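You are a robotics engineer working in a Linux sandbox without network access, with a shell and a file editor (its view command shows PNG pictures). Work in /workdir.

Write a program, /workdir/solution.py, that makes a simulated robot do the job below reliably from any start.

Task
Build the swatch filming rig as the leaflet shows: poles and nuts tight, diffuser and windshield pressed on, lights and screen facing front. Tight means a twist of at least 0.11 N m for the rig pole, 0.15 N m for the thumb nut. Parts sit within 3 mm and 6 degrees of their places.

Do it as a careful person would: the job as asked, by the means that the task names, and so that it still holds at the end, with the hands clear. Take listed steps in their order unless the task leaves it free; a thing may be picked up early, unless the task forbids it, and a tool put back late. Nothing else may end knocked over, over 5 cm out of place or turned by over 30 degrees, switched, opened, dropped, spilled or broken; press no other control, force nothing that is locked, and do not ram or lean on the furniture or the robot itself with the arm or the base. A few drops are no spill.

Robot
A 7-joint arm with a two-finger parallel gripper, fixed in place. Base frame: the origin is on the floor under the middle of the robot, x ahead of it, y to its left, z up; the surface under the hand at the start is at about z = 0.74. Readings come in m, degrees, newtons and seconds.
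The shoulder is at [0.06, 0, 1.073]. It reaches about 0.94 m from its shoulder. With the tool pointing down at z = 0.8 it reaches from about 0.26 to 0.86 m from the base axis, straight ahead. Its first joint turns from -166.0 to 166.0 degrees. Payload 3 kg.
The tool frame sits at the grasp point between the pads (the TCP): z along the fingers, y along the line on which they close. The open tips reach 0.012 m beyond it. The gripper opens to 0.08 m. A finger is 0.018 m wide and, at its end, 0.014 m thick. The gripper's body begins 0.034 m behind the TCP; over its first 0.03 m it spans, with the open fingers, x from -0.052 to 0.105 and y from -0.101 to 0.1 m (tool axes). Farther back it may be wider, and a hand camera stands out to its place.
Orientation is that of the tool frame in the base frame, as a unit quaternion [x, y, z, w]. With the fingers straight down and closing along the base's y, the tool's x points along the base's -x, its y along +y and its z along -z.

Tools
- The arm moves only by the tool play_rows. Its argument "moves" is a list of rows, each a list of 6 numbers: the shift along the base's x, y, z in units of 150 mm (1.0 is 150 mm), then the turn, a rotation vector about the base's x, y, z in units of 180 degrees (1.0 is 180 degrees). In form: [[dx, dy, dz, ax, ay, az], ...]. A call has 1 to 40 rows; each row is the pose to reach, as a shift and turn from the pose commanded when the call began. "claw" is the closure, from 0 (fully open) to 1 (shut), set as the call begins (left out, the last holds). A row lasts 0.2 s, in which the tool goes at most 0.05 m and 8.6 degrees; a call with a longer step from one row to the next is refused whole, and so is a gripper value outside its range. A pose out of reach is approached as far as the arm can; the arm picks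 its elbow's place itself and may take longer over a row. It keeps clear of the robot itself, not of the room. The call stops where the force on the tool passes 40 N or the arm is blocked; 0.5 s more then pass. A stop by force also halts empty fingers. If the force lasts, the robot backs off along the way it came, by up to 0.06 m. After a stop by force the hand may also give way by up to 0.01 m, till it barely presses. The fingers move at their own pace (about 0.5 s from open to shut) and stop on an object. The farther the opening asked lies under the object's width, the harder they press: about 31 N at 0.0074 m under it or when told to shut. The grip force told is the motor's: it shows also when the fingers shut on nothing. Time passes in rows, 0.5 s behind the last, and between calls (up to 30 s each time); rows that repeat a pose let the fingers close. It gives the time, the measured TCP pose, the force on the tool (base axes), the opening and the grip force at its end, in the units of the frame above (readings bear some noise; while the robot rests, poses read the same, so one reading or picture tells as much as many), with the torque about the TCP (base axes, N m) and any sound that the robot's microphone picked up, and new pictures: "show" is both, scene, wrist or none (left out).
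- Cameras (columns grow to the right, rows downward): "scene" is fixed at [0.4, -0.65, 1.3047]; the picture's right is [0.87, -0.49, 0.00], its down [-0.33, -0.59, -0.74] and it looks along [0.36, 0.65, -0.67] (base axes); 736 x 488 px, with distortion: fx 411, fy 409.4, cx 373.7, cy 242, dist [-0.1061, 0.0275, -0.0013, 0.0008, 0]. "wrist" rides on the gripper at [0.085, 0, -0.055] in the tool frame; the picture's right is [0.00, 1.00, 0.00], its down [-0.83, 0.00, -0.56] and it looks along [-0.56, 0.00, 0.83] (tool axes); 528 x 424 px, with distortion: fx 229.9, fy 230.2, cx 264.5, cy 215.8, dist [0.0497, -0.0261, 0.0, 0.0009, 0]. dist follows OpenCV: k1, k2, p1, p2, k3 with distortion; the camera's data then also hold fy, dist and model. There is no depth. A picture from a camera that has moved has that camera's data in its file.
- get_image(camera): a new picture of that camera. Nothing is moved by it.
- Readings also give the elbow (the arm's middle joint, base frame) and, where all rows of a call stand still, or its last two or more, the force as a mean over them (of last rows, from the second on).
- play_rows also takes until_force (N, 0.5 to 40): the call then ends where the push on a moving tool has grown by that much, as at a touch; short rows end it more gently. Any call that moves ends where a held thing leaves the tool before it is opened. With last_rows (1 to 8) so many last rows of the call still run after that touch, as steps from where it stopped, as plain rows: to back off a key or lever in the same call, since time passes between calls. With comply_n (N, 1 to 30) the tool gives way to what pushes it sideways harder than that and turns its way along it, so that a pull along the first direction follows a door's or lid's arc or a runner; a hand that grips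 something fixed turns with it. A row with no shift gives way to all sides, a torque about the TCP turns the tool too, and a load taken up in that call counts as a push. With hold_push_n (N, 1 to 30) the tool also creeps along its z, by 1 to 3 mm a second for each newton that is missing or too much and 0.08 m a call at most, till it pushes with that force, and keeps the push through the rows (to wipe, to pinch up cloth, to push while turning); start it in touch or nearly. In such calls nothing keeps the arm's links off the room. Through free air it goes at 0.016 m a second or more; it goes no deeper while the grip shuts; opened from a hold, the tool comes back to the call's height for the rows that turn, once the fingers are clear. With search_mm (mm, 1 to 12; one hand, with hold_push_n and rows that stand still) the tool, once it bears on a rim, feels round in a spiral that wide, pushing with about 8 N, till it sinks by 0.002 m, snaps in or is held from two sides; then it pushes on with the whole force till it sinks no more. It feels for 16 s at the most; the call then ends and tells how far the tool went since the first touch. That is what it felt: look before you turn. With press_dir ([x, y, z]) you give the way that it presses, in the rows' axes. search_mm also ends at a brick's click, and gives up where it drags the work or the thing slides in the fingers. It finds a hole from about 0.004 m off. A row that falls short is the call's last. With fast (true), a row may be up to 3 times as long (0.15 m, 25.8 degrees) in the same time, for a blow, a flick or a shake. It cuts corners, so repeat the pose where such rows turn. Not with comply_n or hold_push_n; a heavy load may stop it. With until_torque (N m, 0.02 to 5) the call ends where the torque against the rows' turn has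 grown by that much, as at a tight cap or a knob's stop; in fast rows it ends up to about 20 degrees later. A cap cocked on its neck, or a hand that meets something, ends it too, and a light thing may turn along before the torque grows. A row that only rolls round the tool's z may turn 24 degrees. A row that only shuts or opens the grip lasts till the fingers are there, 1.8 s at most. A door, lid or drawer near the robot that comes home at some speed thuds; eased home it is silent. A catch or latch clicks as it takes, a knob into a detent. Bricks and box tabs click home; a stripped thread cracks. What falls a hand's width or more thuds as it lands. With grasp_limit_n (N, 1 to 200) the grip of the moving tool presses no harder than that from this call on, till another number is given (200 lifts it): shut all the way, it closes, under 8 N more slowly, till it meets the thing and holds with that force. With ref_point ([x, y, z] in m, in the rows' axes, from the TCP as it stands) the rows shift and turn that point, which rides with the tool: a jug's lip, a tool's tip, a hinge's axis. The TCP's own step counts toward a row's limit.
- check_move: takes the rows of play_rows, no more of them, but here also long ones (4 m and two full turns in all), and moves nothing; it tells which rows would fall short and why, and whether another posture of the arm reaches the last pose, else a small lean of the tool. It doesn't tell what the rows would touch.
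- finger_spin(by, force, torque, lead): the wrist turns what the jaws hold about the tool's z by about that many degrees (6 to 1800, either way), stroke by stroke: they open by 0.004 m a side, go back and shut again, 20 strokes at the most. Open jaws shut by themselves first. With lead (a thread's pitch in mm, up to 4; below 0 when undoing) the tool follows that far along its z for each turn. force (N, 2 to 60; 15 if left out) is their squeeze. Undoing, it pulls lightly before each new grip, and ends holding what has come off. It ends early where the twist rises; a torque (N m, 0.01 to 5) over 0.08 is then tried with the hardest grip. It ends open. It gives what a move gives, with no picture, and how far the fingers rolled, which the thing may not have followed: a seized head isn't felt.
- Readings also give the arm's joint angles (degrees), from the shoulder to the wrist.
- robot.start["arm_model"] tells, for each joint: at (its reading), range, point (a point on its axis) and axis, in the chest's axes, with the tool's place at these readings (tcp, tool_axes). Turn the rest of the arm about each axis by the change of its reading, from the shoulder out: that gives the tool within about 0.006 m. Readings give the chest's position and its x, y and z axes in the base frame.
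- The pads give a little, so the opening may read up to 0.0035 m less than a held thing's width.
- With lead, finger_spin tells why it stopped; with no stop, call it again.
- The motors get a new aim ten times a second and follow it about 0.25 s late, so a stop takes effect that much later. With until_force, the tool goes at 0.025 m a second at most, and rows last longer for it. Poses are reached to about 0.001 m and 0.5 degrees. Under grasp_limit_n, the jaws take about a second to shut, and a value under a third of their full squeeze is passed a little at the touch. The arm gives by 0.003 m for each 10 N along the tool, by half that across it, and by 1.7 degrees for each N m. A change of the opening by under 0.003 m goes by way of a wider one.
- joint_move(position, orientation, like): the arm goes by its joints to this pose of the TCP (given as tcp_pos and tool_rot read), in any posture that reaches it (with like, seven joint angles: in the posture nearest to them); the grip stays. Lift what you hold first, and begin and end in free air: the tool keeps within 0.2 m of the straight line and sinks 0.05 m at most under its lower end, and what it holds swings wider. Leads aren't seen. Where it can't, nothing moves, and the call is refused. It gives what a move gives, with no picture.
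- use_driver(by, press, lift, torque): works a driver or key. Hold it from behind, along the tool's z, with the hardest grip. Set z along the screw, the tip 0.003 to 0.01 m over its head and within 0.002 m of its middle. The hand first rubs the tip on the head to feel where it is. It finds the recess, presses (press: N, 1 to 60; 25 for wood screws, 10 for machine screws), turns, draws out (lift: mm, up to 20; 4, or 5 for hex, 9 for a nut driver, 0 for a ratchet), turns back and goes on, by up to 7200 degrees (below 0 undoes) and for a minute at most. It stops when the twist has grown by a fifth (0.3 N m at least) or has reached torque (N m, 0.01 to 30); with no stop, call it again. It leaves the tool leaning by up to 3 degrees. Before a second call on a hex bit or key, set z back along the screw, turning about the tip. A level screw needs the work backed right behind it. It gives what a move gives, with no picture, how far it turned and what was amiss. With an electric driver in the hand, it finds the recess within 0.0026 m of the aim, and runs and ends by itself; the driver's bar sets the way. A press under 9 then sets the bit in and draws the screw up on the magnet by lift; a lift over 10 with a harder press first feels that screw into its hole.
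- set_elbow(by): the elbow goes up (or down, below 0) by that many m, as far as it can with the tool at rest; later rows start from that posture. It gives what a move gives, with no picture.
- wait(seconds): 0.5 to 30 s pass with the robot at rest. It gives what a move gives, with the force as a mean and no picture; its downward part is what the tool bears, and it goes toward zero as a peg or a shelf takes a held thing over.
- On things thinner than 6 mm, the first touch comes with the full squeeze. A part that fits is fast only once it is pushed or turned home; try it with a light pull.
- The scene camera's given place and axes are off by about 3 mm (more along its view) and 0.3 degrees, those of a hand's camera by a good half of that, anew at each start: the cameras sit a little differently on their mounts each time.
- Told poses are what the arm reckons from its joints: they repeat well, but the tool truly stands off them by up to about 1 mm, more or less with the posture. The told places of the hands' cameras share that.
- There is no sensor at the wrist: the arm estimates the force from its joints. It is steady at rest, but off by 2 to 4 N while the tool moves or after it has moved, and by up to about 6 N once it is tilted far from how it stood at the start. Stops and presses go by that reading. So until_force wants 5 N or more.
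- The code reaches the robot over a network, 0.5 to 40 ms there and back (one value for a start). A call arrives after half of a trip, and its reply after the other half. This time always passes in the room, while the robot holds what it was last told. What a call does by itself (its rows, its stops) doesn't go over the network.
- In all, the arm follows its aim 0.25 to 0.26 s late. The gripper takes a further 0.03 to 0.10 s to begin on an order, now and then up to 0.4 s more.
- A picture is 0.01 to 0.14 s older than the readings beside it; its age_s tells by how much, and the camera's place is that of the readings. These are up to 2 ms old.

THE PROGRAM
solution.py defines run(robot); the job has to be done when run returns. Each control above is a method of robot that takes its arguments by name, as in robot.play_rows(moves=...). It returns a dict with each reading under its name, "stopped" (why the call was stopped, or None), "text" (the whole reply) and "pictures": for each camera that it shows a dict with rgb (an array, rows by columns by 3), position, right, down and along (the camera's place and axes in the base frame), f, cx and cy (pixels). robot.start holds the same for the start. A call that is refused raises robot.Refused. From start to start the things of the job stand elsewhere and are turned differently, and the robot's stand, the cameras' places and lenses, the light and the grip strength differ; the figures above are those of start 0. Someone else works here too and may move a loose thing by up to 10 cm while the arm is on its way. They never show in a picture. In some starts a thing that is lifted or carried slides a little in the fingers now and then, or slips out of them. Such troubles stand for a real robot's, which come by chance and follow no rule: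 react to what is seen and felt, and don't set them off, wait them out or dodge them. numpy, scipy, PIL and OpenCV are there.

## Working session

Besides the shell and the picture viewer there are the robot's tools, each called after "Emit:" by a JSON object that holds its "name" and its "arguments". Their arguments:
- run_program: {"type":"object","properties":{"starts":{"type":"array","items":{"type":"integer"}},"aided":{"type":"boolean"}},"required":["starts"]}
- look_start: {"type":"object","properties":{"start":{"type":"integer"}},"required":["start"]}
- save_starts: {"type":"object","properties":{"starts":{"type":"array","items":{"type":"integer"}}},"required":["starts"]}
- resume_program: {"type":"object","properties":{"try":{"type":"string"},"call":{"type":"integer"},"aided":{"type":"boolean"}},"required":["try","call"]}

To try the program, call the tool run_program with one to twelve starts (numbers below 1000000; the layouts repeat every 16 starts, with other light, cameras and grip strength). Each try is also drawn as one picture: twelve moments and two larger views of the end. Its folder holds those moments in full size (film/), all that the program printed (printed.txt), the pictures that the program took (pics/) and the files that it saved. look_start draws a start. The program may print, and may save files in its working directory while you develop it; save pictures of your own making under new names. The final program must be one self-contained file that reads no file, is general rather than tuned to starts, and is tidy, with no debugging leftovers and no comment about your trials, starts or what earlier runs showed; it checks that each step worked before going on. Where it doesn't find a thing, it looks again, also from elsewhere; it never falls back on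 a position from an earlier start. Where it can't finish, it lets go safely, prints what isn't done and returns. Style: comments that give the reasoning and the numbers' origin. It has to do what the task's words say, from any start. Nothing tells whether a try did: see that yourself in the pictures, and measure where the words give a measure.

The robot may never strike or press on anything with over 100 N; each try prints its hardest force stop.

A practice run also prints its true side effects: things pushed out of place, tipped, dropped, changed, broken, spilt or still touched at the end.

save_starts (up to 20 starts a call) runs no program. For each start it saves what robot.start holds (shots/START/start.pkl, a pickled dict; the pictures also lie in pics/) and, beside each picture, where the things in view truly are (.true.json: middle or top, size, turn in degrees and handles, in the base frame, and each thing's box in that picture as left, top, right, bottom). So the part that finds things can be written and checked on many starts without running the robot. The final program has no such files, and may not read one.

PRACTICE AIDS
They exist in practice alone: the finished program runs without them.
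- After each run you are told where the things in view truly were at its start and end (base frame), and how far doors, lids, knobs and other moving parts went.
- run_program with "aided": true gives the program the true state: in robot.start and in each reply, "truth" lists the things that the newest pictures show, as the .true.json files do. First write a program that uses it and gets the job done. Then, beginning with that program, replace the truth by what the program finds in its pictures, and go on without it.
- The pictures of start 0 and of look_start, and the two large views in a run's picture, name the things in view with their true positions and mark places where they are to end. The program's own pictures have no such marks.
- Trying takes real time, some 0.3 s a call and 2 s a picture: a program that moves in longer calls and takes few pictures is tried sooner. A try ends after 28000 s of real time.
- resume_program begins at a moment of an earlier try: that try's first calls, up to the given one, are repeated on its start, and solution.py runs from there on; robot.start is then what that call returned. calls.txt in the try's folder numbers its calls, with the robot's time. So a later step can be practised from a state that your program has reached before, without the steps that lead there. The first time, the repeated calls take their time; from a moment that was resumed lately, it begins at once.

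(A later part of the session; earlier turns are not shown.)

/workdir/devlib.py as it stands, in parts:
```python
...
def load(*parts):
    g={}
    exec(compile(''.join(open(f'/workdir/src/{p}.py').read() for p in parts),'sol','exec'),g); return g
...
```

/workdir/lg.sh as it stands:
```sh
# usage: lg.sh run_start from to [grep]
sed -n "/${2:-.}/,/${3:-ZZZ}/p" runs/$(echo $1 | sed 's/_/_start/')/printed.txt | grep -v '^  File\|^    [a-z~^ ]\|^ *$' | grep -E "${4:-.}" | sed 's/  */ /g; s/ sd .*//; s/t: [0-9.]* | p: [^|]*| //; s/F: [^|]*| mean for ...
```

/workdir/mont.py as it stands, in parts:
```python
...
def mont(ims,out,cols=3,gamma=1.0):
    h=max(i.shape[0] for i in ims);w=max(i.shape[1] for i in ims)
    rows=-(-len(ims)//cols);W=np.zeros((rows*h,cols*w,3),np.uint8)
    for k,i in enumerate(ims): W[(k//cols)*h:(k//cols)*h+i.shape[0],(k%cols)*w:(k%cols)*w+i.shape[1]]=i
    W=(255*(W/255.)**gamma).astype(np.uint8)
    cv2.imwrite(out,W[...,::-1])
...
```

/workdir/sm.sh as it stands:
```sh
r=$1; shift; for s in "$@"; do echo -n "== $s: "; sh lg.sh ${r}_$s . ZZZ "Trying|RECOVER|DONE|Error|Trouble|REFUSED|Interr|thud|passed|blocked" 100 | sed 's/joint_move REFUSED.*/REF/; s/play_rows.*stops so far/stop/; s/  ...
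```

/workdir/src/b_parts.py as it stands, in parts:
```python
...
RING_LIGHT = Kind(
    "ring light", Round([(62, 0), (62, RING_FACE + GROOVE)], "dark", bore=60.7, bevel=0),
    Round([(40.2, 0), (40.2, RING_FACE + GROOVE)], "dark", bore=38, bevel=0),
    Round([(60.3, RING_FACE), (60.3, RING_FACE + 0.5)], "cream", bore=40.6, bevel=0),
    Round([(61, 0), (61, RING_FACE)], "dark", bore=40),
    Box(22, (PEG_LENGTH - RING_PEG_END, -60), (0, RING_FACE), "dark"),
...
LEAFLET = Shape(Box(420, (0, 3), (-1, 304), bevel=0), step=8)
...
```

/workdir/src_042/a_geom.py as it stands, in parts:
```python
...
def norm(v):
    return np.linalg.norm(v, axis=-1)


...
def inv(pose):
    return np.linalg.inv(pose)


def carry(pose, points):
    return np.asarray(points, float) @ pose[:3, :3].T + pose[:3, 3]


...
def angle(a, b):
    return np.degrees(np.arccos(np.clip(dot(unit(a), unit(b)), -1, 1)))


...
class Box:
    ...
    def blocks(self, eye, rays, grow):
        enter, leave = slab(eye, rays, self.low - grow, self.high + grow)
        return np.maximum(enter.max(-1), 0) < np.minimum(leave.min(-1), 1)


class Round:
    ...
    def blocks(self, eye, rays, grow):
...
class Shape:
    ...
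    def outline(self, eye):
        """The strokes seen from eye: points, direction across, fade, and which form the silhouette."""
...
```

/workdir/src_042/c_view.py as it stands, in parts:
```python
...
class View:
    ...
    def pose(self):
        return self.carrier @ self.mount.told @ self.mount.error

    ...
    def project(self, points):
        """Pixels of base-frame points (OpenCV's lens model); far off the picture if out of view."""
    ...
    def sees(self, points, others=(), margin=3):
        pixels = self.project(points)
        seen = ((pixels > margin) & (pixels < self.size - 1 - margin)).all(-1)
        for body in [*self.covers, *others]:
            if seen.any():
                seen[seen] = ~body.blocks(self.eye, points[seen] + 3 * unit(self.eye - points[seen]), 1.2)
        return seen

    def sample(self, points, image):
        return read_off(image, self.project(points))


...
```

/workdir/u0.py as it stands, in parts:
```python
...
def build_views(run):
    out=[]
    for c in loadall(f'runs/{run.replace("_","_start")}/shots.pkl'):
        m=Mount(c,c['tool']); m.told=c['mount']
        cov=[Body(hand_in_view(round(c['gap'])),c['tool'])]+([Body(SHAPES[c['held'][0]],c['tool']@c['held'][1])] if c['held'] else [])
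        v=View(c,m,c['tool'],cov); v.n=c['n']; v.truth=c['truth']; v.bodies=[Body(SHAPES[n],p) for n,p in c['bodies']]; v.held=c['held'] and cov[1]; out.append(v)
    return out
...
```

```bash
cd /workdir; sh sm.sh 044 128 130 132 133 136 137 141 142; for s in 128 130 132 133 136 137 141 142; do echo -n "$s $(grep -c "torque asked" runs/044_start$s/printed.txt) snaps $(grep -c "heard: snap" runs/044_start$s/printed.txt); "; done; echo; sh lg.sh 044_130 . ZZZ "on rig" | tail -13 | tr '\n' ';'; echo; sh lg.sh 044_132 . ZZZ "pick|Trying|FIND|set " 120 | sed -n '16,200p' | awk '/FIND/{k=$2 $3; if(k==p){n++; if(n>2) next} else n=0; p=k} !/FIND/{p=""} {print}' | head -70
```

```text
== 128:  ! 61 stop: 1, the hardest at 40 N | row 19:; ! 62 stop: 2, the hardest at 40 N | row 12: ; ! 63 stop: 3, the hardest at 40 N | row 8: t;DONE 595 06:26:54;

== 130:  ! 557 REF;DONE 586 06:26:06;

== 132: ring light didn't go in 501;ring light didn't go in 611;ring light didn't go in 725;diffuser didn't catch in the groove 862;ring light isn't in its place 934;ring light didn't go in 1078;diffuser ring slipped out of the grip 1163;DONE 1326 06:50:00;

== 133:  ! 392 REF;DONE 579 06:24:58;

== 136: battery pack slipped out of the grip 64;diffuser ring doesn't show 464; ! 507 REF; ! 555 REF;DONE 648 06:29:26;

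== 137: thumb nut doesn't show 214; ! 562 REF; ! 647 REF; ! 650 REF;DONE 684 06:28:33;

== 141: rig pole doesn't show 117;thumb nut doesn't show 259;DONE 707 06:31:45;

== 142: ring light can't be placed as it is held 440;ring light didn't go in 558;Trying again: there is no clear way for the arm 681;DONE 795 06:36:51;

128 4 snaps 3; 130 4 snaps 3; 132 4 snaps 3; 133 4 snaps 3; 136 4 snaps 3; 137 4 snaps 3; 141 4 snaps 3; 142 4 snaps 3; 
 on rig 585 battery pack [0.5] 3; on rig 585 left pole [0.36] 3; on rig 585 right pole [0.46] 3; on rig 585 cross bar [0.67] 3; on rig 585 left nut [0.57] 3; on rig 585 right nut [0.66] 3; on rig 585 fill light [0.43] 3; on rig 585 microphone [0.45] 3; on rig 585 colour filter [0.7] 3; on rig 585 windshield [0.68] 3; on rig 585 ring light [0.71 0.11 0.14 0.11 0.13] 3; on rig 585 shutter remote [0.71] 3; on rig 585 phone [0.58 0.11 0.08] 3;
 FIND rig pole 20 0.59 (([302., 693., 790.]), 0, array([ 0., -0., 1.]), 1)
 FIND diffuser ring 20 0.65 (([203., 558., 745.]), 0, array([ 0., -0., 1.]), 1)
 pick battery pack 49 cost 0.0 tilt 0 gap 35 [ 0. 0. 29.] [ 4. 42. -0. 105. -0. 33. -101.] None False
 pick rig pole 80 cost 0.0 tilt 0 gap 34 [ 0. 0. 67.] [ 71. 52. -0. 78. -0. 49. -169.] None False
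 pick rig pole 112 cost 0.0 tilt 0 gap 34 [-0. -0. 67.] [ 63. 19. -0. 141. -0. 20. -102.] None False
 pick cross bar 143 cost 2.4 tilt 8 gap 38 [-30. 0. 17.] [ 43. 40. -0. 115. -6. 18. -158.] None False
 pick thumb nut 175 cost 1.2 tilt 0 gap 38 [ 0. 0. 16.] [ 29. 40. -0. 112. -0. 28. -196.] None False
 pick thumb nut 211 cost 7.2 tilt 8 gap 38 [ 0. 0. 16.] [ 2. 43. 22. 109. -31. 41. -195.] None [320. 500. 740.]
 set 235 [ 0.04 0.09 -0.02] [-0.12 0.26 -0.08] F: [0.4, -0.2, -0.8] | gap: 0.025
 pick thumb nut 240 cost 0.4 tilt 0 gap 38 [-0. -0. 16.] [ 63. 35. -0. 122. -0. 23. -132.] None False
 pick fill light 276 cost 0.2 tilt 0 gap 58 [-0. -6. 57.] [23. 46. 0. 92. 0. 43. -5.] None False
 pick microphone 306 cost 0.4 tilt 7 gap 33 [-0. 0. 40.] [27. 65. -0. 61. -5. 48. 34.] None False
 pick colour filter 338 cost 2.2 tilt 7 gap 15 [-0. 0. 54.] [31. 65. 0. 56. 8. 61. 77.] None False
 pick foam windshield 379 cost 0.1 tilt 8 gap 40 [ 0. 0. 23.] [ 12. 47. -0. 93. -3. 46. -15.] None False
 pick ring light 416 cost 5.7 tilt 7 gap 36 [-50. 0. 15.] [ 59. 64. 0. 63. 1. 60. -175.] None False
Trying again: the ring light didn't go in.
 set 509 [0.36 0.53 0.88] [-0.03 -0.27 0.03] F: [1.1, 0.5, -0.9] | gap: 0.0243
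 pick ring light 527 cost 5.4 tilt 8 gap 36 [50. 0. 15.] [ 48. 41. -0. 107. -1. 39. -185.] None False
Trying again: the ring light didn't go in.
 set 624 [0.2 0.43 0.68] [-0.09 0.09 -0.04] F: [0.3, 0.8, 1.3] | gap: 0.024
 pick ring light 641 cost 8.4 tilt 0 gap 36 [-50. -0. 15.] [ 58. 38. -0. 117. -0. 26. -190.] None False
Trying again: the ring light didn't go in.
 set 733 [ 0.41 -0.2 0.13] [-0.01 -0.05 -0.09] F: [0.1, 0.1, 1.0] | gap: 0.0246
 pick ring light 751 cost 8.1 tilt 0 gap 36 [50. 0. 15.] [ -8. 45. -0. 102. -0. 33. -184.] None False
 pick diffuser ring 837 cost 2.6 tilt 0 gap 30 [-50. 0. 15.] [ 81. 36. 0. 121. 0. 23. -10.] None False
Trying again: the diffuser didn't catch in the groove.
 set 870 [0.4 0.06 0.81] [0.25 0.33 0. ] F: [0.9, 1.4, -1.3] | gap: 0.0179
 FIND shutter remote 4 0.25 (([830., 145., 769.]), 135, array([-0., 0., 1.]), 2)
 FIND shutter remote 8 0.17 (([830., 145., 769.]), 135, array([-0., 0., 1.]), 2)
 FIND shutter remote 12 0.30 (([600., 344., 765.]), 124, array([ 0., -0., 1.]), 1)
Trying again: the ring light isn't in its place.
 FIND ring light 4 0.69 (([665., 189., 765.]), 163, array([ 0.21, -0.05, 0.98]), 1)
 FIND ring light 6 0.64 (([664., 190., 765.]), 163, array([ 0.21, -0.06, 0.98]), 1)
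 pick ring light 953 cost 11.0 tilt 13 gap 34 [ -0. -78. 14.] [ 36. 50. -21. 92. 34. 53. 105.] None [200. 497. 740.]
 set 989 [-0.14 0.49 0.34] [-0.39 0.22 -0.07] F: [0.9, 0.4, 0.2] | gap: 0.0218
 pick ring light 994 cost 5.5 tilt 0 gap 36 [50. 0. 15.] [ 80. 30. 0. 133. 0. 17. -10.] None False
Trying again: the ring light didn't go in.
 set 1091 [-0.06 -0.31 0.23] [-0.04 -0. -0.03] F: [0.1, 0.1, -1.3] | gap: 0.0246
 pick ring light 1110 cost 8.5 tilt 7 gap 36 [50. 0. 15.] [ -11. 35. 1. 121. 15. 26. -118.] None False
 pick diffuser ring 1147 cost 2.7 tilt 0 gap 30 [50. 0. 15.] [ 57. 34. 0. 124. 0. 22. -3.] None False
Trying again: the diffuser ring slipped out of the grip.
 FIND diffuser ring 4 0.65 (([405., 438., 745.]), 0, array([-0., 0., 1.]), 1)
 FIND diffuser ring 6 0.56 (([403., 438., 746.]), 0, array([-0., 0., 1.]), 1)
 pick diffuser ring 1180 cost 2.8 tilt 0 gap 30 [ 0. 50. 15.] [ 55. 39. 0. 114. 0. 27. 55.] None False
 pick shutter remote 1224 cost 5.6 tilt 0 gap 42 [-0. 0. 39.] [ 32. 41. 0. 105. 0. 34. -2.] None [400. 440. 740.]
 set 1244 [-0.24 0.25 0.34] [ 0.03 -0.08 -0.16] F: [0.0, 0.4, -0.3] | gap: 0.0294
 pick shutter remote 1249 cost 2.5 tilt 60 gap 42 [ 0. -3. 38.] [ 63. 62. -1. 70. -24. 103. -21.] None False
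 pick phone 1284 cost 2.8 tilt 30 gap 80 [ 0. -2. 140.] [19. 70. 0. 44. 2. 36. -5.] None False
```

```bash
cd /workdir; sh lg.sh 044_132 "pick ring" "pick shutter" "pick|Trying|slide|down|fit BAR|fit FOOT|on rig.*ring|fit RING_LIGHT 1 4" 110 | awk '/down/{n++; last=$0; if(n>1) next} !/down/{if(n>1) print "   ...",n,last; n=0} {print}' | sed 's/F: .*//' ; cat k2.py
```

```text
 pick ring light 416 cost 5.7 tilt 7 gap 36 [-50. 0. 15.] [ 59. 64. 0. 63. 1. 60. -175.] None False
 fit RING_LIGHT 1 4 [-0.01 -0.05 0.19 0. -0. 0.04]
 slide ring light 0.68 0.25 / 0.25 0.72 way 11.2 [ 0.5 -0.1 1. ] [-0.1 -5.1 -0.3]
 slide ring light 0.72 0.72 / 0.77 0.77 way 0.2 [ 0. 0. -0.] [-0. -0.1 0. ]
 fit FOOT 11 5 [-0.28 -0.04 -0.2 -0. -0. 0.02]
 fit BAR 1 5 [ 0.04 -0.25 -0.01 -0. -0. -0.08]
 down 446 [ 0.1 0.12 11.8 ] [ 0. -0.42 0.02] 
   ... 19  down 500 [ 1.5 -0.6 11.61] [ 0.32 0.11 -0.1 ] 
Trying again: the ring light didn't go in.
 slide ring light 0.72 0.70 / 0.64 0.67 way 0.7 [ 0.1 0. -0. ] [ 0.3 -0.2 0.2]
 pick ring light 527 cost 5.4 tilt 8 gap 36 [50. 0. 15.] [ 48. 41. -0. 107. -1. 39. -185.] None False
 fit RING_LIGHT 1 4 [-0.28 0.18 0.14 -0. 0. -0.39]
 slide ring light 0.65 0.34 / 0.34 0.67 way 5.0 [0.2 0. 0.6] [ 0.1 -2.3 0.1]
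 slide ring light 0.67 0.67 / 0.69 0.69 way 0.1 [-0. 0. -0.] [-0. -0. -0.]
 fit FOOT 11 2 [-2.82 -0.51 -0.07 0. -0. -0.21]
 fit BAR 1 2 [0. 0. 0. 0. 0. 0.]
 down 556 [-0.03 -0.42 11.84] [-0.01 0.14 0.21] 
   ... 19  down 610 [ 1.76 -0.79 11.63] [-0.23 -0.13 0.05] 
Trying again: the ring light didn't go in.
 slide ring light 0.67 0.26 / 0.31 0.65 way 1.3 [0.3 0.1 1. ] [-0.1 -0. 0.1]
 slide ring light 0.75 0.74 / 0.66 0.66 way 0.3 [ 0.1 0. -0. ] [-0.1 -0. -0.1]
 pick ring light 641 cost 8.4 tilt 0 gap 36 [-50. -0. 15.] [ 58. 38. -0. 117. -0. 26. -190.] None False
 fit RING_LIGHT 1 4 [ 0.06 -0.02 0.22 -0. -0. 0.02]
 slide ring light 0.67 0.43 / 0.49 0.71 way 3.9 [-1.3 0. 0.9] [ 0.2 0.6 -1.3]
 slide ring light 0.71 0.70 / 0.73 0.73 way 0.2 [ 0. 0. -0.] [-0.1 0. -0. ]
 fit FOOT 11 2 [-0.51 -1.49 -0.01 0. 0. -0.61]
 fit BAR 1 2 [0. 0. 0. 0. 0. 0.]
 down 670 [-0.05 -0.36 11.17] [ 0.12 -0.27 -0.01] 
   ... 19  down 724 [ 2.13 -0.84 11.24] [-0.34 0.1 -0.41] 
Trying again: the ring light didn't go in.
 slide ring light 0.71 0.72 / 0.65 0.66 way 0.3 [-0. -0. -0.1] [ 0.1 0.1 -0.1]
 pick ring light 751 cost 8.1 tilt 0 gap 36 [50. 0. 15.] [ -8. 45. -0. 102. -0. 33. -184.] None False
 fit RING_LIGHT 1 4 [ 0.08 0.38 0.12 0. 0. -0.39]
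 slide ring light 0.67 0.37 / 0.30 0.62 way 11.9 [-0.4 0. 3.5] [-0.3 3.4 -0.6]
 slide ring light 0.65 0.65 / 0.68 0.68 way 0.1 [-0. -0. -0.] [-0.1 0. 0. ]
 fit FOOT 11 2 [-3.02 -0.09 -0.16 0. -0. -0.6 ]
 fit BAR 1 2 [0. 0. 0. 0. 0. 0.]
 down 782 [ 0.2 0.19 11.2 ] [ 0.19 -0.09 -0.11] 
   ... 18  down 825 [-0.23 0.68 5.74] [ 0.56 0.08 -0.23] 
 fit FOOT 12 3 [ 0.49 0.13 -0.25 -0. -0. 0.14]
 on rig 835 ring light [0.06 0.09 0.05 0.07 0.06] 3
 on rig 837 ring light [0.11 0.26 0.04 0.05 0.09] 1
 pick diffuser ring 837 cost 2.6 tilt 0 gap 30 [-50. 0. 15.] [ 81. 36. 0. 121. 0. 23. -10.] None False
 slide diffuser ring 0.30 0.28 / 0.17 0.20 way 5.2 [ 0.3 -0.5 2.5] [1.2 3.5 0.1]
 fit FOOT 12 6 [ 0.54 0.05 -0.23 0. -0. 0.2 ]
 down 861 [ 7.58 21.96 -5.43] [-1.7 0.72 -0.14] 
Trying again: the diffuser didn't catch in the groove.
 slide diffuser ring 0.30 0.20 / 0.14 0.21 way 11.8 [ 6. -0.5 0.1] [-0.3 9.4 -0.4]
 on rig 927 ring light [0.05 0.05 0.06 0.05 0.05] 3
 on rig 930 ring light [0.04 0.06 0.04 0.04 0.05] 1
 on rig 932 ring light [0.04 0.06 0.04 0.04 0.05] 2
Trying again: the ring light isn't in its place.
 pick ring light 953 cost 11.0 tilt 13 gap 34 [ -0. -78. 14.] [ 36. 50. -21. 92. 34. 53. 105.] None [200. 497.
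 fit RING_LIGHT 1 4 [-0.01 -0.12 -0.18 -0.18 0.32 0.06]
 slide ring light 0.47 0.51 / 0.59 0.64 way 0.8 [-0.7 0. -0.2] [-0.1 0.2 -0.1]
 slide ring light 0.63 0.64 / 0.62 0.63 way 0.4 [-0.4 0. 0.1] [-0.1 0.1 0. ]
 pick ring light 994 cost 5.5 tilt 0 gap 36 [50. 0. 15.] [ 80. 30. 0. 133. 0. 17. -10.] None False
 fit RING_LIGHT 1 4 [-0.04 0.12 0.13 -0. 0. -0.05]
 slide ring light 0.61 0.24 / 0.13 0.63 way 10.9 [-0.2 0. 4.6] [-0.4 2.5 0.3]
 slide ring light 0.65 0.66 / 0.68 0.69 way 0.1 [-0. 0. -0.] [ 0. -0. 0.]
 fit FOOT 11 2 [-1.02 2.44 -0.03 -0. 0. -3.28]
 fit BAR 1 2 [0. 0. 0. 0. 0. 0.]
 down 1023 [ 0.22 -0.03 11.28] [0.16 0.33 0.22] 
   ... 19  down 1077 [ 1.83 -0.29 11.23] [ 0.01 -0.18 -0.41] 
Trying again: the ring light didn't go in.
 slide ring light 0.65 0.62 / 0.69 0.70 way 5.0 [-1.8 0.1 0. ] [ 0.1 -0.1 2.2]
 slide ring light 0.77 0.77 / 0.72 0.73 way 0.1 [-0. -0. -0.] [-0. 0. 0.]
 pick ring light 1110 cost 8.5 tilt 7 gap 36 [50. 0. 15.] [ -11. 35. 1. 121. 15. 26. -118.] None False
 fit RING_LIGHT 1 4 [ 0.04 0.07 0.19 0. -0. -0.03]
 slide ring light 0.74 0.74 / 0.70 0.70 way 0.3 [ 0.1 -0. 0.1] [ 0. -0.1 -0.1]
 fit FOOT 11 2 [-0.93 1.82 -0.08 -0. -0. -2.49]
 fit BAR 1 2 [0. 0. 0. 0. 0. 0.]
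 down 1137 [ 0.12 -0.57 -0.06] [ 0.1 0.1 -0.1] 
   ... 2  down 1138 [ 0.82 -0.67 -0.12] [ 0.23 0.19 -0.11] 
 fit FOOT 12 3 [-0.02 -0.39 -0.25 0. -0. 0.51]
 on rig 1147 ring light [0.58 0.09 0.08 0.13 0.15] 3
 pick diffuser ring 1147 cost 2.7 tilt 0 gap 30 [50. 0. 15.] [ 57. 34. 0. 124. 0. 22. -3.] None False
Trying again: the diffuser ring slipped out of the grip.
 on rig 1180 ring light [0.52 0.15 0.17 0.13 0.16] 3
 pick diffuser ring 1180 cost 2.8 tilt 0 gap 30 [ 0. 50. 15.] [ 55. 39. 0. 114. 0. 27. 55.] None False
 slide diffuser ring 0.66 0.61 / 0.52 0.56 way 2.5 [-1.8 0.4 -0. ] [-0. 0.1 2. ]
 fit FOOT 12 2 [-0.37 0.81 -0.44 0. 0. 0.3 ]
 down 1204 [ 8.6 21.88 0.87] [-1.84 0.72 0.01] 
 on rig 1210 ring light [0.25 0.04 0.72 0.09 0.11] 2
 pick shutter remote 1224 cost 5.6 tilt 0 gap 42 [-0. 0. 39.] [ 32. 41. 0. 105. 0. 34. -2.] None [400. 440. 74
from u0 import *
ims=[]
def draw(v,b,im,s,o,col):
    pts,ac,fade,outer=b.shape.outline(carry(inv(b.pose),v.eye)); P=carry(b.pose,pts); seen=v.sees(P,[]).all(1)
    for p in v.project(P[seen]).reshape(-1,2): cv2.circle(im,tuple(((p-o+.5)*s).astype(int).tolist()),1,col,-1)
for a in sys.argv[1:]:
    r,ns=a.split(':'); ns=list(map(int,ns.split(',')))
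    import u0; S=[c for c in loadall(f'runs/{r.replace("_","_start")}/shots.pkl') if c['n'] in ns]; u0.loadall=lambda p:S
    for v in build_views(r):
        b=v.held; v.covers=v.covers[:1]; c=v.project(b.middle); o=(c-60).astype(int); s=4
        im=cv2.resize((np.clip(v.rgb[o[1]:o[1]+120,o[0]:o[0]+120]*.8,0,1)**.8*255).astype(np.uint8),None,fx=s,fy=s,interpolation=cv2.INTER_CUBIC)
        draw(v,b,im,s,o,(255,0,0)); ims.append(im)
mont(ims,'pics/a.png',3)
```

```bash
cd /workdir; cat > k4.py <<'E'
from u0 import *
import u0
LA=loadall
ims=[]
def draw(v,b,im,s,col,oth=[]):
    pts,ac,fade,outer=b.shape.outline(carry(inv(b.pose),v.eye)); P=carry(b.pose,pts); seen=v.sees(P,oth).all(1)
    for p in v.project(P[seen][:,1]).reshape(-1,2): cv2.circle(im,tuple(((p+.5)*s).astype(int).tolist()),1,col,-1)
for a in sys.argv[2:]:
    r,ns=a.split(':'); A=LA(f'runs/{r.replace("_","_start")}/shots.pkl')
    S=[min(A,key=lambda c:abs(c['n']-int(n))) for n in ns.split(',')]; u0.loadall=lambda p:S
    for v in build_views(r):
        s=1.2; v.covers=v.covers[:1]
        im=cv2.resize((np.clip(v.rgb*.8,0,1)**.7*255).astype(np.uint8),None,fx=s,fy=s,interpolation=cv2.INTER_CUBIC)
        if v.held: draw(v,v.held,im,s,(255,0,0))
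        for b in v.bodies:
            if b.shape is not LEAFLET: draw(v,b,im,s,(0,255,0),[v.held]*bool(v.held))
        cv2.putText(im,f'{r}:{v.n}',(4,16),0,.6,(0,0,255)); ims.append(im)
mont(ims,'pics/a.png',int(sys.argv[1]))
E
sh lg.sh 044_142 "pick ring" "pick diff" "pick|Trying|slide|down|fit BAR|fit FOOT|on rig.*ring|fit RING_LIGHT 1 4" 110 | awk '/down/{n++; last=$0; if(n>1) next} !/down/{if(n>1) print "   ...",n,last; n=0} {print}' | sed 's/F: .*//'; python3 k4.py 3 044_132:430,443,553 043_135:563 044_142:500,610
```

```text
 pick ring light 415 cost 10.8 tilt 8 gap 36 [-50. 0. 15.] [ 6. 52. 0. 86. 0. 49. -178.] None False
 fit RING_LIGHT 1 4 [ 0.09 -0.01 0.16 0. 0. -0.04]
 slide ring light 0.68 0.57 / 0.44 0.77 way 2.0 [ 0.1 -0. 0.7] [ 0.1 -1.1 -0.2]
Trying again: the ring light can't be placed as it is held.
 slide ring light 0.72 0.71 / 0.73 0.73 way 0.1 [ 0. -0. -0.] [-0. -0. -0.]
 pick ring light 471 cost 10.9 tilt 7 gap 36 [-50. 0. 15.] [ -53. 47. 0. 96. 2. 45. -172.] None False
 fit RING_LIGHT 1 4 [ 0. 0.02 0.06 -0. 0. 0. ]
 slide ring light 0.75 0.44 / 0.37 0.75 way 5.3 [ 0. -0.1 0.2] [ 0.1 -2.4 -0.2]
 slide ring light 0.73 0.73 / 0.78 0.77 way 0.3 [0. 0. 0.1] [-0. -0.2 0. ]
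 fit FOOT 11 2 [-1.34 -0.03 -0.02 0. 0. -0.02]
 fit BAR 1 2 [0. 0. 0. 0. 0. 0.]
 down 503 [ 0.64 0.36 12.41] [-0.23 -0.06 0.14] 
   ... 19  down 557 [-1.15 -0.99 12.33] [ 0.19 -0.1 0.38] 
Trying again: the ring light didn't go in.
 slide ring light 0.73 0.70 / 0.70 0.73 way 0.7 [0.3 0. 0.2] [-0.1 -0.3 0.1]
 pick ring light 581 cost 14.6 tilt 8 gap 36 [-50. 0. 15.] [ -53. 46. 0. 97. 1. 44. -176.] None False
 fit RING_LIGHT 1 4 [-0.01 -0.05 0.06 0. 0. -0.01]
 slide ring light 0.74 0.73 / 0.78 0.77 way 0.2 [ 0.1 -0. 0.1] [-0.1 -0. -0. ]
 fit FOOT 11 2 [-1.31 -0.14 0.06 0. 0. -0.23]
 fit BAR 1 2 [-0.07 0.05 -0. -0. -0. 0.02]
 down 608 [0. 0.38 0.59] [-0.32 0.14 0.07] 
   ... 2  down 609 [0.4 0.28 0.49] [-0.37 -0.02 0.07] 
 fit FOOT 12 3 [ 0.2 0.19 0.2 -0. -0. 0.08]
 on rig 618 ring light [0.6 0.12 0.1 0.13 0.14] 3
 pick diffuser ring 618 cost 9.0 tilt 0 gap 30 [ 48. -13. 15.] [ 13. 67. -0. 59. 0. 54. -62.] None False
```

View /workdir/pics/a.png

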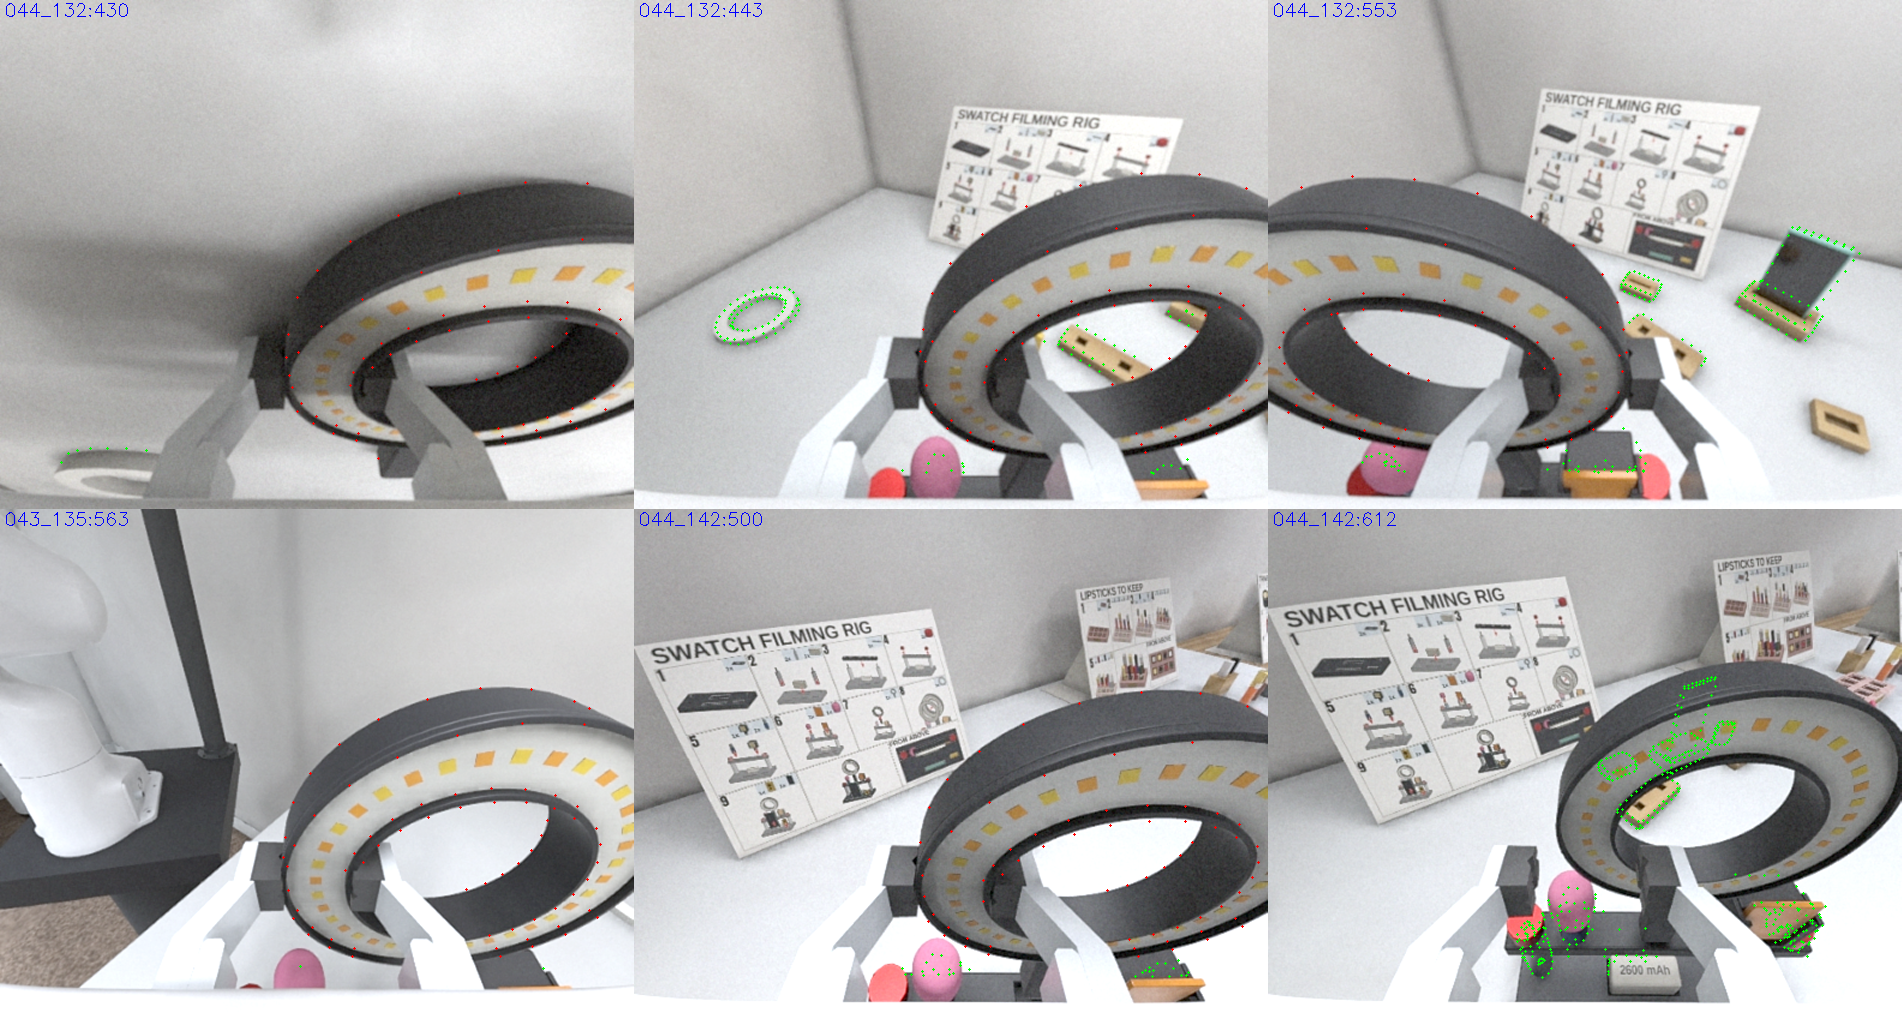

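```bash
cd /workdir; cat > x4.py <<'E'
from u0 import *
import u0,re
LA=loadall; out=[]
for d in sorted(glob.glob('runs/0*_start*/shots.pkl')):
    r=d.split('/')[1]
    if r[:3] not in('037','038','042','043','044'): continue
    A=LA(d); txt=open(d.replace('shots.pkl','printed.txt')).read()
    for blk in txt.split(' pick ')[1:]:
        if not blk.startswith('ring light'): continue
        D=re.findall(r'down (\d+) \[(.*?)\]',blk.split('Trying')[0])
        if not D: continue
        n0=int(blk.split()[2]); n=int(D[0][0])
        S=[c for c in A if n0<c['n']<n]
        out.append((r,S,[(int(a),np.array(b.split(),float)) for a,b in D],"didn't go in" in blk.split('STEP')[0]))
pickle.dump(out,open('rings.pkl','wb'))
E
python3 x4.py; cat > x5.py <<'E'
from u0 import *
import u0
def led(b,v,N=36):
    a=np.radians(np.arange(0,360,.5)); P=carry(b.pose,np.stack([np.c_[r*np.cos(a),r*np.sin(a),0*a+16.5] for r in(49,50,51)]))
    y=v.sample(P,v.tone).mean(0); ok=v.sees(P[1]+0*Z)&~b.blocks(v.eye,P[1]+1*b.pose[:3,2],0)
    s=norm(y[:,1:]); s=np.where(ok,s-s[ok].mean(),0)
    F=np.fft.rfft(s)/ok.sum(); return F
for r,S,D,fail in pickle.load(open('rings.pkl','rb')):
    u0.loadall=lambda p:S; V=build_views('x'); o=[]
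    L=[v for v in V if not v.held][-2:]+[[v for v in V if v.held][0],V[-1]]
    for v in L:
        v.covers=v.covers[:1]; b=v.held or [b for b in v.bodies if b.shape is RING_LIGHT][0]; F=led(b,v); N=20+np.abs(F[20:60]).argmax()
        o.append('%d %.2f %5.1f'%(N,abs(F[N]),-np.degrees(np.angle(F[N]))/N))
    R=V[-1].held.pose[:3,:3]
    print(r,len(D),'FAIL' if fail else '    ',(D[-1][1]@R).round(1),' | '.join(o))
E
python3 x5.py
```

```text
037_start81 2      [ 0.5  0.5 -0.1] 36 0.18  -0.4 | 36 0.23  -0.2 | 36 0.24  -0.2 | 36 0.25  -0.1
037_start85 2      [ 0.2 -6.2  0.4] 36 0.16  -0.8 | 36 0.15  -0.9 | 36 0.15  -1.0 | 36 0.15  -0.9
037_start85 2      [ 0.  -0.1 -0.3] 20 nan   nan | 20 nan   nan | 20 nan   nan | 20 nan   nan
037_start87 2      [-0.   1.1  0.4] 36 0.15  -0.3 | 36 0.19  -0.1 | 36 0.18  -0.2 | 36 0.18  -0.2
038_start102 2      [ 0.5  0.6 -0.3] 36 0.13  -0.4 | 36 0.07  -0.2 | 36 0.08  -0.9 | 36 0.07  -0.9
038_start104 2      [1.  0.5 0.7] 36 0.21   0.0 | 36 0.21   0.2 | 36 0.20   0.5 | 36 0.22  -0.1
038_start106 2      [-0.4  0.1 -0.3] 36 0.19  -0.1 | 36 0.24  -0.0 | 36 0.23  -0.1 | 36 0.24  -0.5
038_start108 2      [0.  0.5 0.5] 36 0.19   0.1 | 36 0.21   0.0 | 36 0.21   0.2 | 36 0.25   0.2
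038_start111 2      [-0.6  0.2  0.5] 36 0.16   0.2 | 36 0.17   0.1 | 36 0.17   0.5 | 36 0.15   0.5
038_start98 2      [-0.1  0.1  0.5] 36 0.19  -0.2 | 36 0.18  -0.3 | 36 0.19   0.2 | 36 0.17   0.3
038_start99 2      [-0.1 -0.2  0.1] 36 0.19   0.3 | 36 0.20   0.2 | 36 0.21   0.4 | 36 0.21  -0.5
042_start101 2      [ 0.9 -0.5  0.4] 36 0.20  -0.2 | 36 0.17  -0.4 | 36 0.20  -0.5 | 36 0.16  -0.4
042_start104 2      [0.7 0.1 0.1] 36 0.21  -0.3 | 36 0.21  -0.4 | 36 0.21  -0.5 | 36 0.22  -0.4
042_start105 2      [1.  1.  0.2] 36 0.17  -0.1 | 36 0.20  -0.2 | 36 0.22  -0.5 | 36 0.24  -0.3
042_start108 2      [ 0.8 -0.4 -0.1] 36 0.22   0.1 | 36 0.22   0.0 | 36 0.21   0.2 | 36 0.23   0.1
042_start110 2      [-0.6 -0.2 -0.6] 36 0.15  -0.2 | 36 0.15  -0.1 | 36 0.16  -0.1 | 36 0.14  -0.0
042_start127 2      [-0.8 -0.2  0.3] 36 0.15  -0.3 | 36 0.16  -0.2 | 36 0.17   0.0 | 36 0.16  -0.0
043_start129 2      [ 0.  -0.5  0.1] 36 0.20   0.0 | 36 0.20   0.2 | 36 0.19  -0.1 | 36 0.20  -0.2
043_start131 2      [-0.3  1.2  0.5] 36 0.18   0.2 | 36 0.21   0.2 | 36 0.20   0.2 | 36 0.19   0.1
043_start134 2      [0.1 0.6 0. ] 36 0.20   0.1 | 36 0.23  -0.0 | 36 0.21   0.3 | 36 0.23   0.2
043_start135 19 FAIL [ 1.6 12.4  0.2] 36 0.17   0.4 | 36 0.19   0.2 | 36 0.19   0.3 | 36 0.20  -0.6
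043_start135 2      [-0.3  1.  -0.4] 36 0.16   0.5 | 36 0.14  -0.1 | 36 0.15   0.1 | 36 0.17   0.2
043_start138 2      [-0.4 -0.4 -0. ] 36 0.19  -0.2 | 36 0.22   0.0 | 36 0.21   0.1 | 36 0.24  -0.1
043_start139 2      [ 0.7  1.7 -0.5] 36 0.17  -0.4 | 36 0.21  -0.1 | 36 0.22  -0.1 | 36 0.22  -0.1
043_start140 2      [-0.5 -0.1 -0.1] 36 0.18   0.0 | 36 0.22   0.2 | 36 0.22   0.4 | 36 0.20  -0.1
043_start143 2      [-0.7 -0.6  0.4] 36 0.18  -0.4 | 36 0.17  -0.2 | 36 0.19   0.3 | 36 0.17   0.2
044_start128 2      [-0.4  0.3  0.4] 36 0.17   0.4 | 36 0.16   0.1 | 36 0.17  -0.0 | 36 0.14  -0.1
044_start130 2      [ 0.5 -0.8  0. ] 36 0.13  -0.4 | 36 0.18  -0.3 | 36 0.19  -0.3 | 36 0.15   0.8
044_start132 19 FAIL [ 1.6 11.6  0.1] 36 0.11  -0.4 | 36 0.13   0.1 | 36 0.14  -0.0 | 36 0.15  -4.4
044_start132 19 FAIL [ 1.9 11.6  0.2] 35 0.13  -2.2 | 36 0.15  -0.2 | 36 0.16   0.2 | 36 0.16   3.2
044_start132 19 FAIL [ 2.3 11.2  0.1] 36 0.14  -0.4 | 36 0.15  -0.1 | 36 0.16  -0.2 | 36 0.15  -3.9
044_start132 18      [-0.4  5.7 -0.6] 36 0.19  -0.2 | 36 0.19  -0.1 | 36 0.20  -0.2 | 36 0.17   4.3
044_start132 19 FAIL [ 1.9 11.2 -0.3] 36 0.18   0.2 | 36 0.16   0.1 | 36 0.18  -0.0 | 36 0.17   1.9
044_start132 2      [ 1.  -0.1  0.4] 36 0.17  -0.1 | 36 0.13  -0.3 | 36 0.16  -0.3 | 36 0.13  -0.3
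044_start133 3      [0.2 0.  1.3] 36 0.21  -0.4 | 36 0.20  -0.3 | 36 0.20  -0.2 | 36 0.16   0.0
044_start136 2      [0.6 0.2 0.5] 36 0.23  -0.2 | 36 0.19  -0.3 | 36 0.21  -0.3 | 36 0.22  -0.3
044_start137 2      [-0.4  0.3 -0.2] 36 0.17  -0.3 | 36 0.25  -0.0 | 36 0.20  -0.3 | 36 0.18  -0.4
044_start141 2      [-0.5 -0.4  0.5] 36 0.16  -0.1 | 36 0.18  -0.3 | 36 0.18   0.1 | 36 0.16   0.2
044_start142 19 FAIL [ 1.4 12.3  0.4] 36 0.18  -0.5 | 36 0.19  -0.1 | 36 0.18   0.1 | 36 0.13   2.3
044_start142 2      [-0.5  0.5 -0.2] 36 0.17  -0.8 | 36 0.19  -0.3 | 36 0.18  -0.1 | 36 0.14  -0.1/workdir/x5.py:6: RuntimeWarning: Mean of empty slice.
  s=norm(y[:,1:]); s=np.where(ok,s-s[ok].mean(),0)
numpy/_core/_methods.py:144: RuntimeWarning: invalid value encountered in divide
  ret = ret.dtype.type(ret / rcount)
/workdir/x5.py:7: RuntimeWarning: invalid value encountered in divide
  F=np.fft.rfft(s)/ok.sum(); return F
```

```bash
cd /workdir; cat > x5.py <<'E'
from u0 import *
import u0
def led(b,v):
    a=np.radians(np.arange(0,360,.5)); P=carry(b.pose,np.c_[50*np.cos(a),50*np.sin(a),0*a+17])
    y=v.sample(P,v.tone); ok=v.sees(P)&~b.blocks(v.eye,P,0)
    y=np.c_[norm(y[:,1:]),y[:,1:]][ok]; y=y-y.mean(0)
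    return np.exp(1j*np.outer([36,18],a[ok]))@y/ok.sum()
for i,(r,S,D,fail) in enumerate(pickle.load(open('rings.pkl','rb'))):
    if len(D)<4 and i%5: continue
    u0.loadall=lambda p:S; V=build_views('x'); o=[]
    for v in [v for v in V if v.held]:
        v.covers=v.covers[:1]; F=led(v.held,v)
        o.append('%5.1f (%.2f %5.1f)'%(np.degrees(np.angle(F[0,0]))/36,abs(F[1,1]),np.degrees(np.angle(F[1,1]))/18))
    print(r[:3],r[9:],len(D),'FAIL' if fail else '    ','|'.join(o))
E
python3 x5.py; grep -n "def peg_turn" -B1 -A22 src/*.py | cut -d- -f3- ; grep -n "tone" src/c_view.py; grep -n "def from_hand" -A12 src/c_view.py;  grep -n "def sees" -A12 src/c_view.py
```

```text
037 81 2       -0.2 (0.05   9.6)| -0.1 (0.05   9.6)| -0.1 (0.05   9.6)
038 104 2        0.6 (0.05  -9.7)|  0.6 (0.05  -9.7)|  0.6 (0.05  -9.7)|  0.0 (0.05  10.0)|  0.0 (0.05   9.9)
038 99 2        0.4 (0.05  -9.5)|  0.4 (0.05  -9.5)|  0.4 (0.05  -9.4)| -0.6 (0.05   9.5)| -0.6 (0.05   9.6)
042 110 2       -0.2 (0.04   9.5)| -0.1 (0.04   9.6)| -0.1 (0.04   9.6)
043 135 19 FAIL   0.3 (0.04  -9.9)| -2.7 (0.02  -3.9)| -2.8 (0.02  -4.0)| -0.6 (0.03  -0.1)| -0.6 (0.03  -0.1)| -0.5 (0.05  -0.4)| -0.5 (0.05  -0.4)
043 143 2        0.2 (0.04  -9.9)|  0.2 (0.04  -9.9)|  0.2 (0.04  -9.9)
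044 132 19 FAIL  -0.2 (0.04   9.5)|  4.7 (0.01   4.6)|  4.8 (0.01   4.9)| -4.5 (0.04   5.4)| -4.5 (0.04   5.3)
044 132 19 FAIL   0.2 (0.04  -9.5)|  4.0 (0.02  -7.0)|  4.0 (0.02  -6.8)|  3.2 (0.04  -6.7)|  3.2 (0.04  -6.6)
044 132 19 FAIL  -0.3 (0.04   9.4)| -2.9 (0.04   7.0)| -2.9 (0.04   6.8)| -4.0 (0.04   5.9)| -4.0 (0.04   5.8)
044 132 18       -0.1 (0.04  10.0)|  3.8 (0.01   5.6)|  3.8 (0.02   5.0)|  4.3 (0.04   4.5)|  4.3 (0.04   4.4)
044 132 19 FAIL   0.0 (0.04  -9.9)| -2.5 (0.00   1.2)| -2.8 (0.00   4.2)|  1.8 (0.04  -7.9)|  1.8 (0.04  -8.0)
044 136 2       -0.3 (0.04   9.5)| -0.3 (0.05   9.5)| -0.3 (0.05   9.4)
044 142 19 FAIL  -0.1 (0.04   9.5)|  1.9 (0.02  -8.2)|  1.8 (0.02  -8.1)|  2.0 (0.03  -8.0)|  2.1 (0.03  -8.0)

src/c_view.py:179:def peg_turn(microphone, views):
    """By how much the microphone's square peg is turned, in pictures taken from one place.

    The peg is small and shiny, so steps either way count, and all may be off by 2 pixels.
    """
    view, run, half = views[0], spread(-5, 5, 0.5)[:, None], PEG / 2 - 0.2
    points, along = np.r_[half * X + run * Y, half * (X + Y) + (run + 6) * Z], np.repeat([Y, Z], len(run), 0)
    images = [np.sqrt(cv2.GaussianBlur(view.rgb.mean(2), None, 0.7)) for view in views]
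    moves = np.mgrid[-2:2.1:0.5, -2:2.1:0.5].reshape(2, -1).T.astype(np.float32)
    barrel = Body(Shape(MICROPHONE.solids[1]), microphone.pose)

    def score(by):
        sides = microphone.pose @ turn(Z, by) @ MICROPHONE.alike
        here, on = (carry_each(sides, these).transpose(0, 2, 1) for these in (points, points + along))
        hidden = Body(MICROPHONE, sides[0]).blocks(view.eye, here + unit(view.eye - here), -0.4)
        seen = ~hidden & ~barrel.blocks(view.eye, here, 0.8)
        pixels = view.project(here) + moves[:, None, None]
        across = unit(view.project(on) - view.project(here))[..., ::-1] * np.float32([0.7, -0.7])
        steps = seen * [read_off(image, pixels + across) - read_off(image, pixels - across) for image in images]
        edges = (steps / np.hypot(steps, 0.03)).reshape(len(images), len(moves), 8, -1).sum(3)
        return (np.abs(edges).sum((0, 2)) * np.exp(-dot(moves, moves) / 40)).max() / np.sqrt(seen.sum() + 1)

    return max(range(-44, 46, 2), key=score)
30:    def tone(self):
39:    def from_hand(self):
40-        """The same picture placed in the tool's frame, in which a held part keeps still."""
41-        view = copy.copy(self)
42-        view.carrier, view.covers = np.eye(4), [Body(self.covers[0].shape, np.eye(4))]
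43-        return view
44-
45-    def silhouette(self, bodies):
46-        pixels = np.mgrid[1:self.size[0]:3, 1:self.size[1]:3].T.astype(np.float32)
47-        rays = cv2.undistortPoints((pixels.reshape(-1, 1, 2) - self.centre) / self.focal, np.eye(3), np.array(self.dist))
48-        far = carry(self.pose, 3000 * np.c_[rays[:, 0], np.ones(len(rays))]).reshape(*pixels.shape[:2], 3)
49-        hit = sum((body.blocks(self.eye, far, 2) for body in bodies), np.zeros(pixels.shape[:2])) > 0
50-        return cv2.resize(hit.astype(np.float32), self.size)
51-
72:    def sees(self, points, others=(), margin=3):
73-        pixels = self.project(points)
74-        seen = ((pixels > margin) & (pixels < self.size - 1 - margin)).all(-1)
75-        for body in [*self.covers, *others]:
76-            if seen.any():
77-                seen[seen] = ~body.blocks(self.eye, points[seen] + 3 * unit(self.eye - points[seen]), 1.2)
78-        return seen
79-
80-    def sample(self, points, image):
81-        return read_off(image, self.project(points))
82-
83-
84-def read_off(image, pixels):
```

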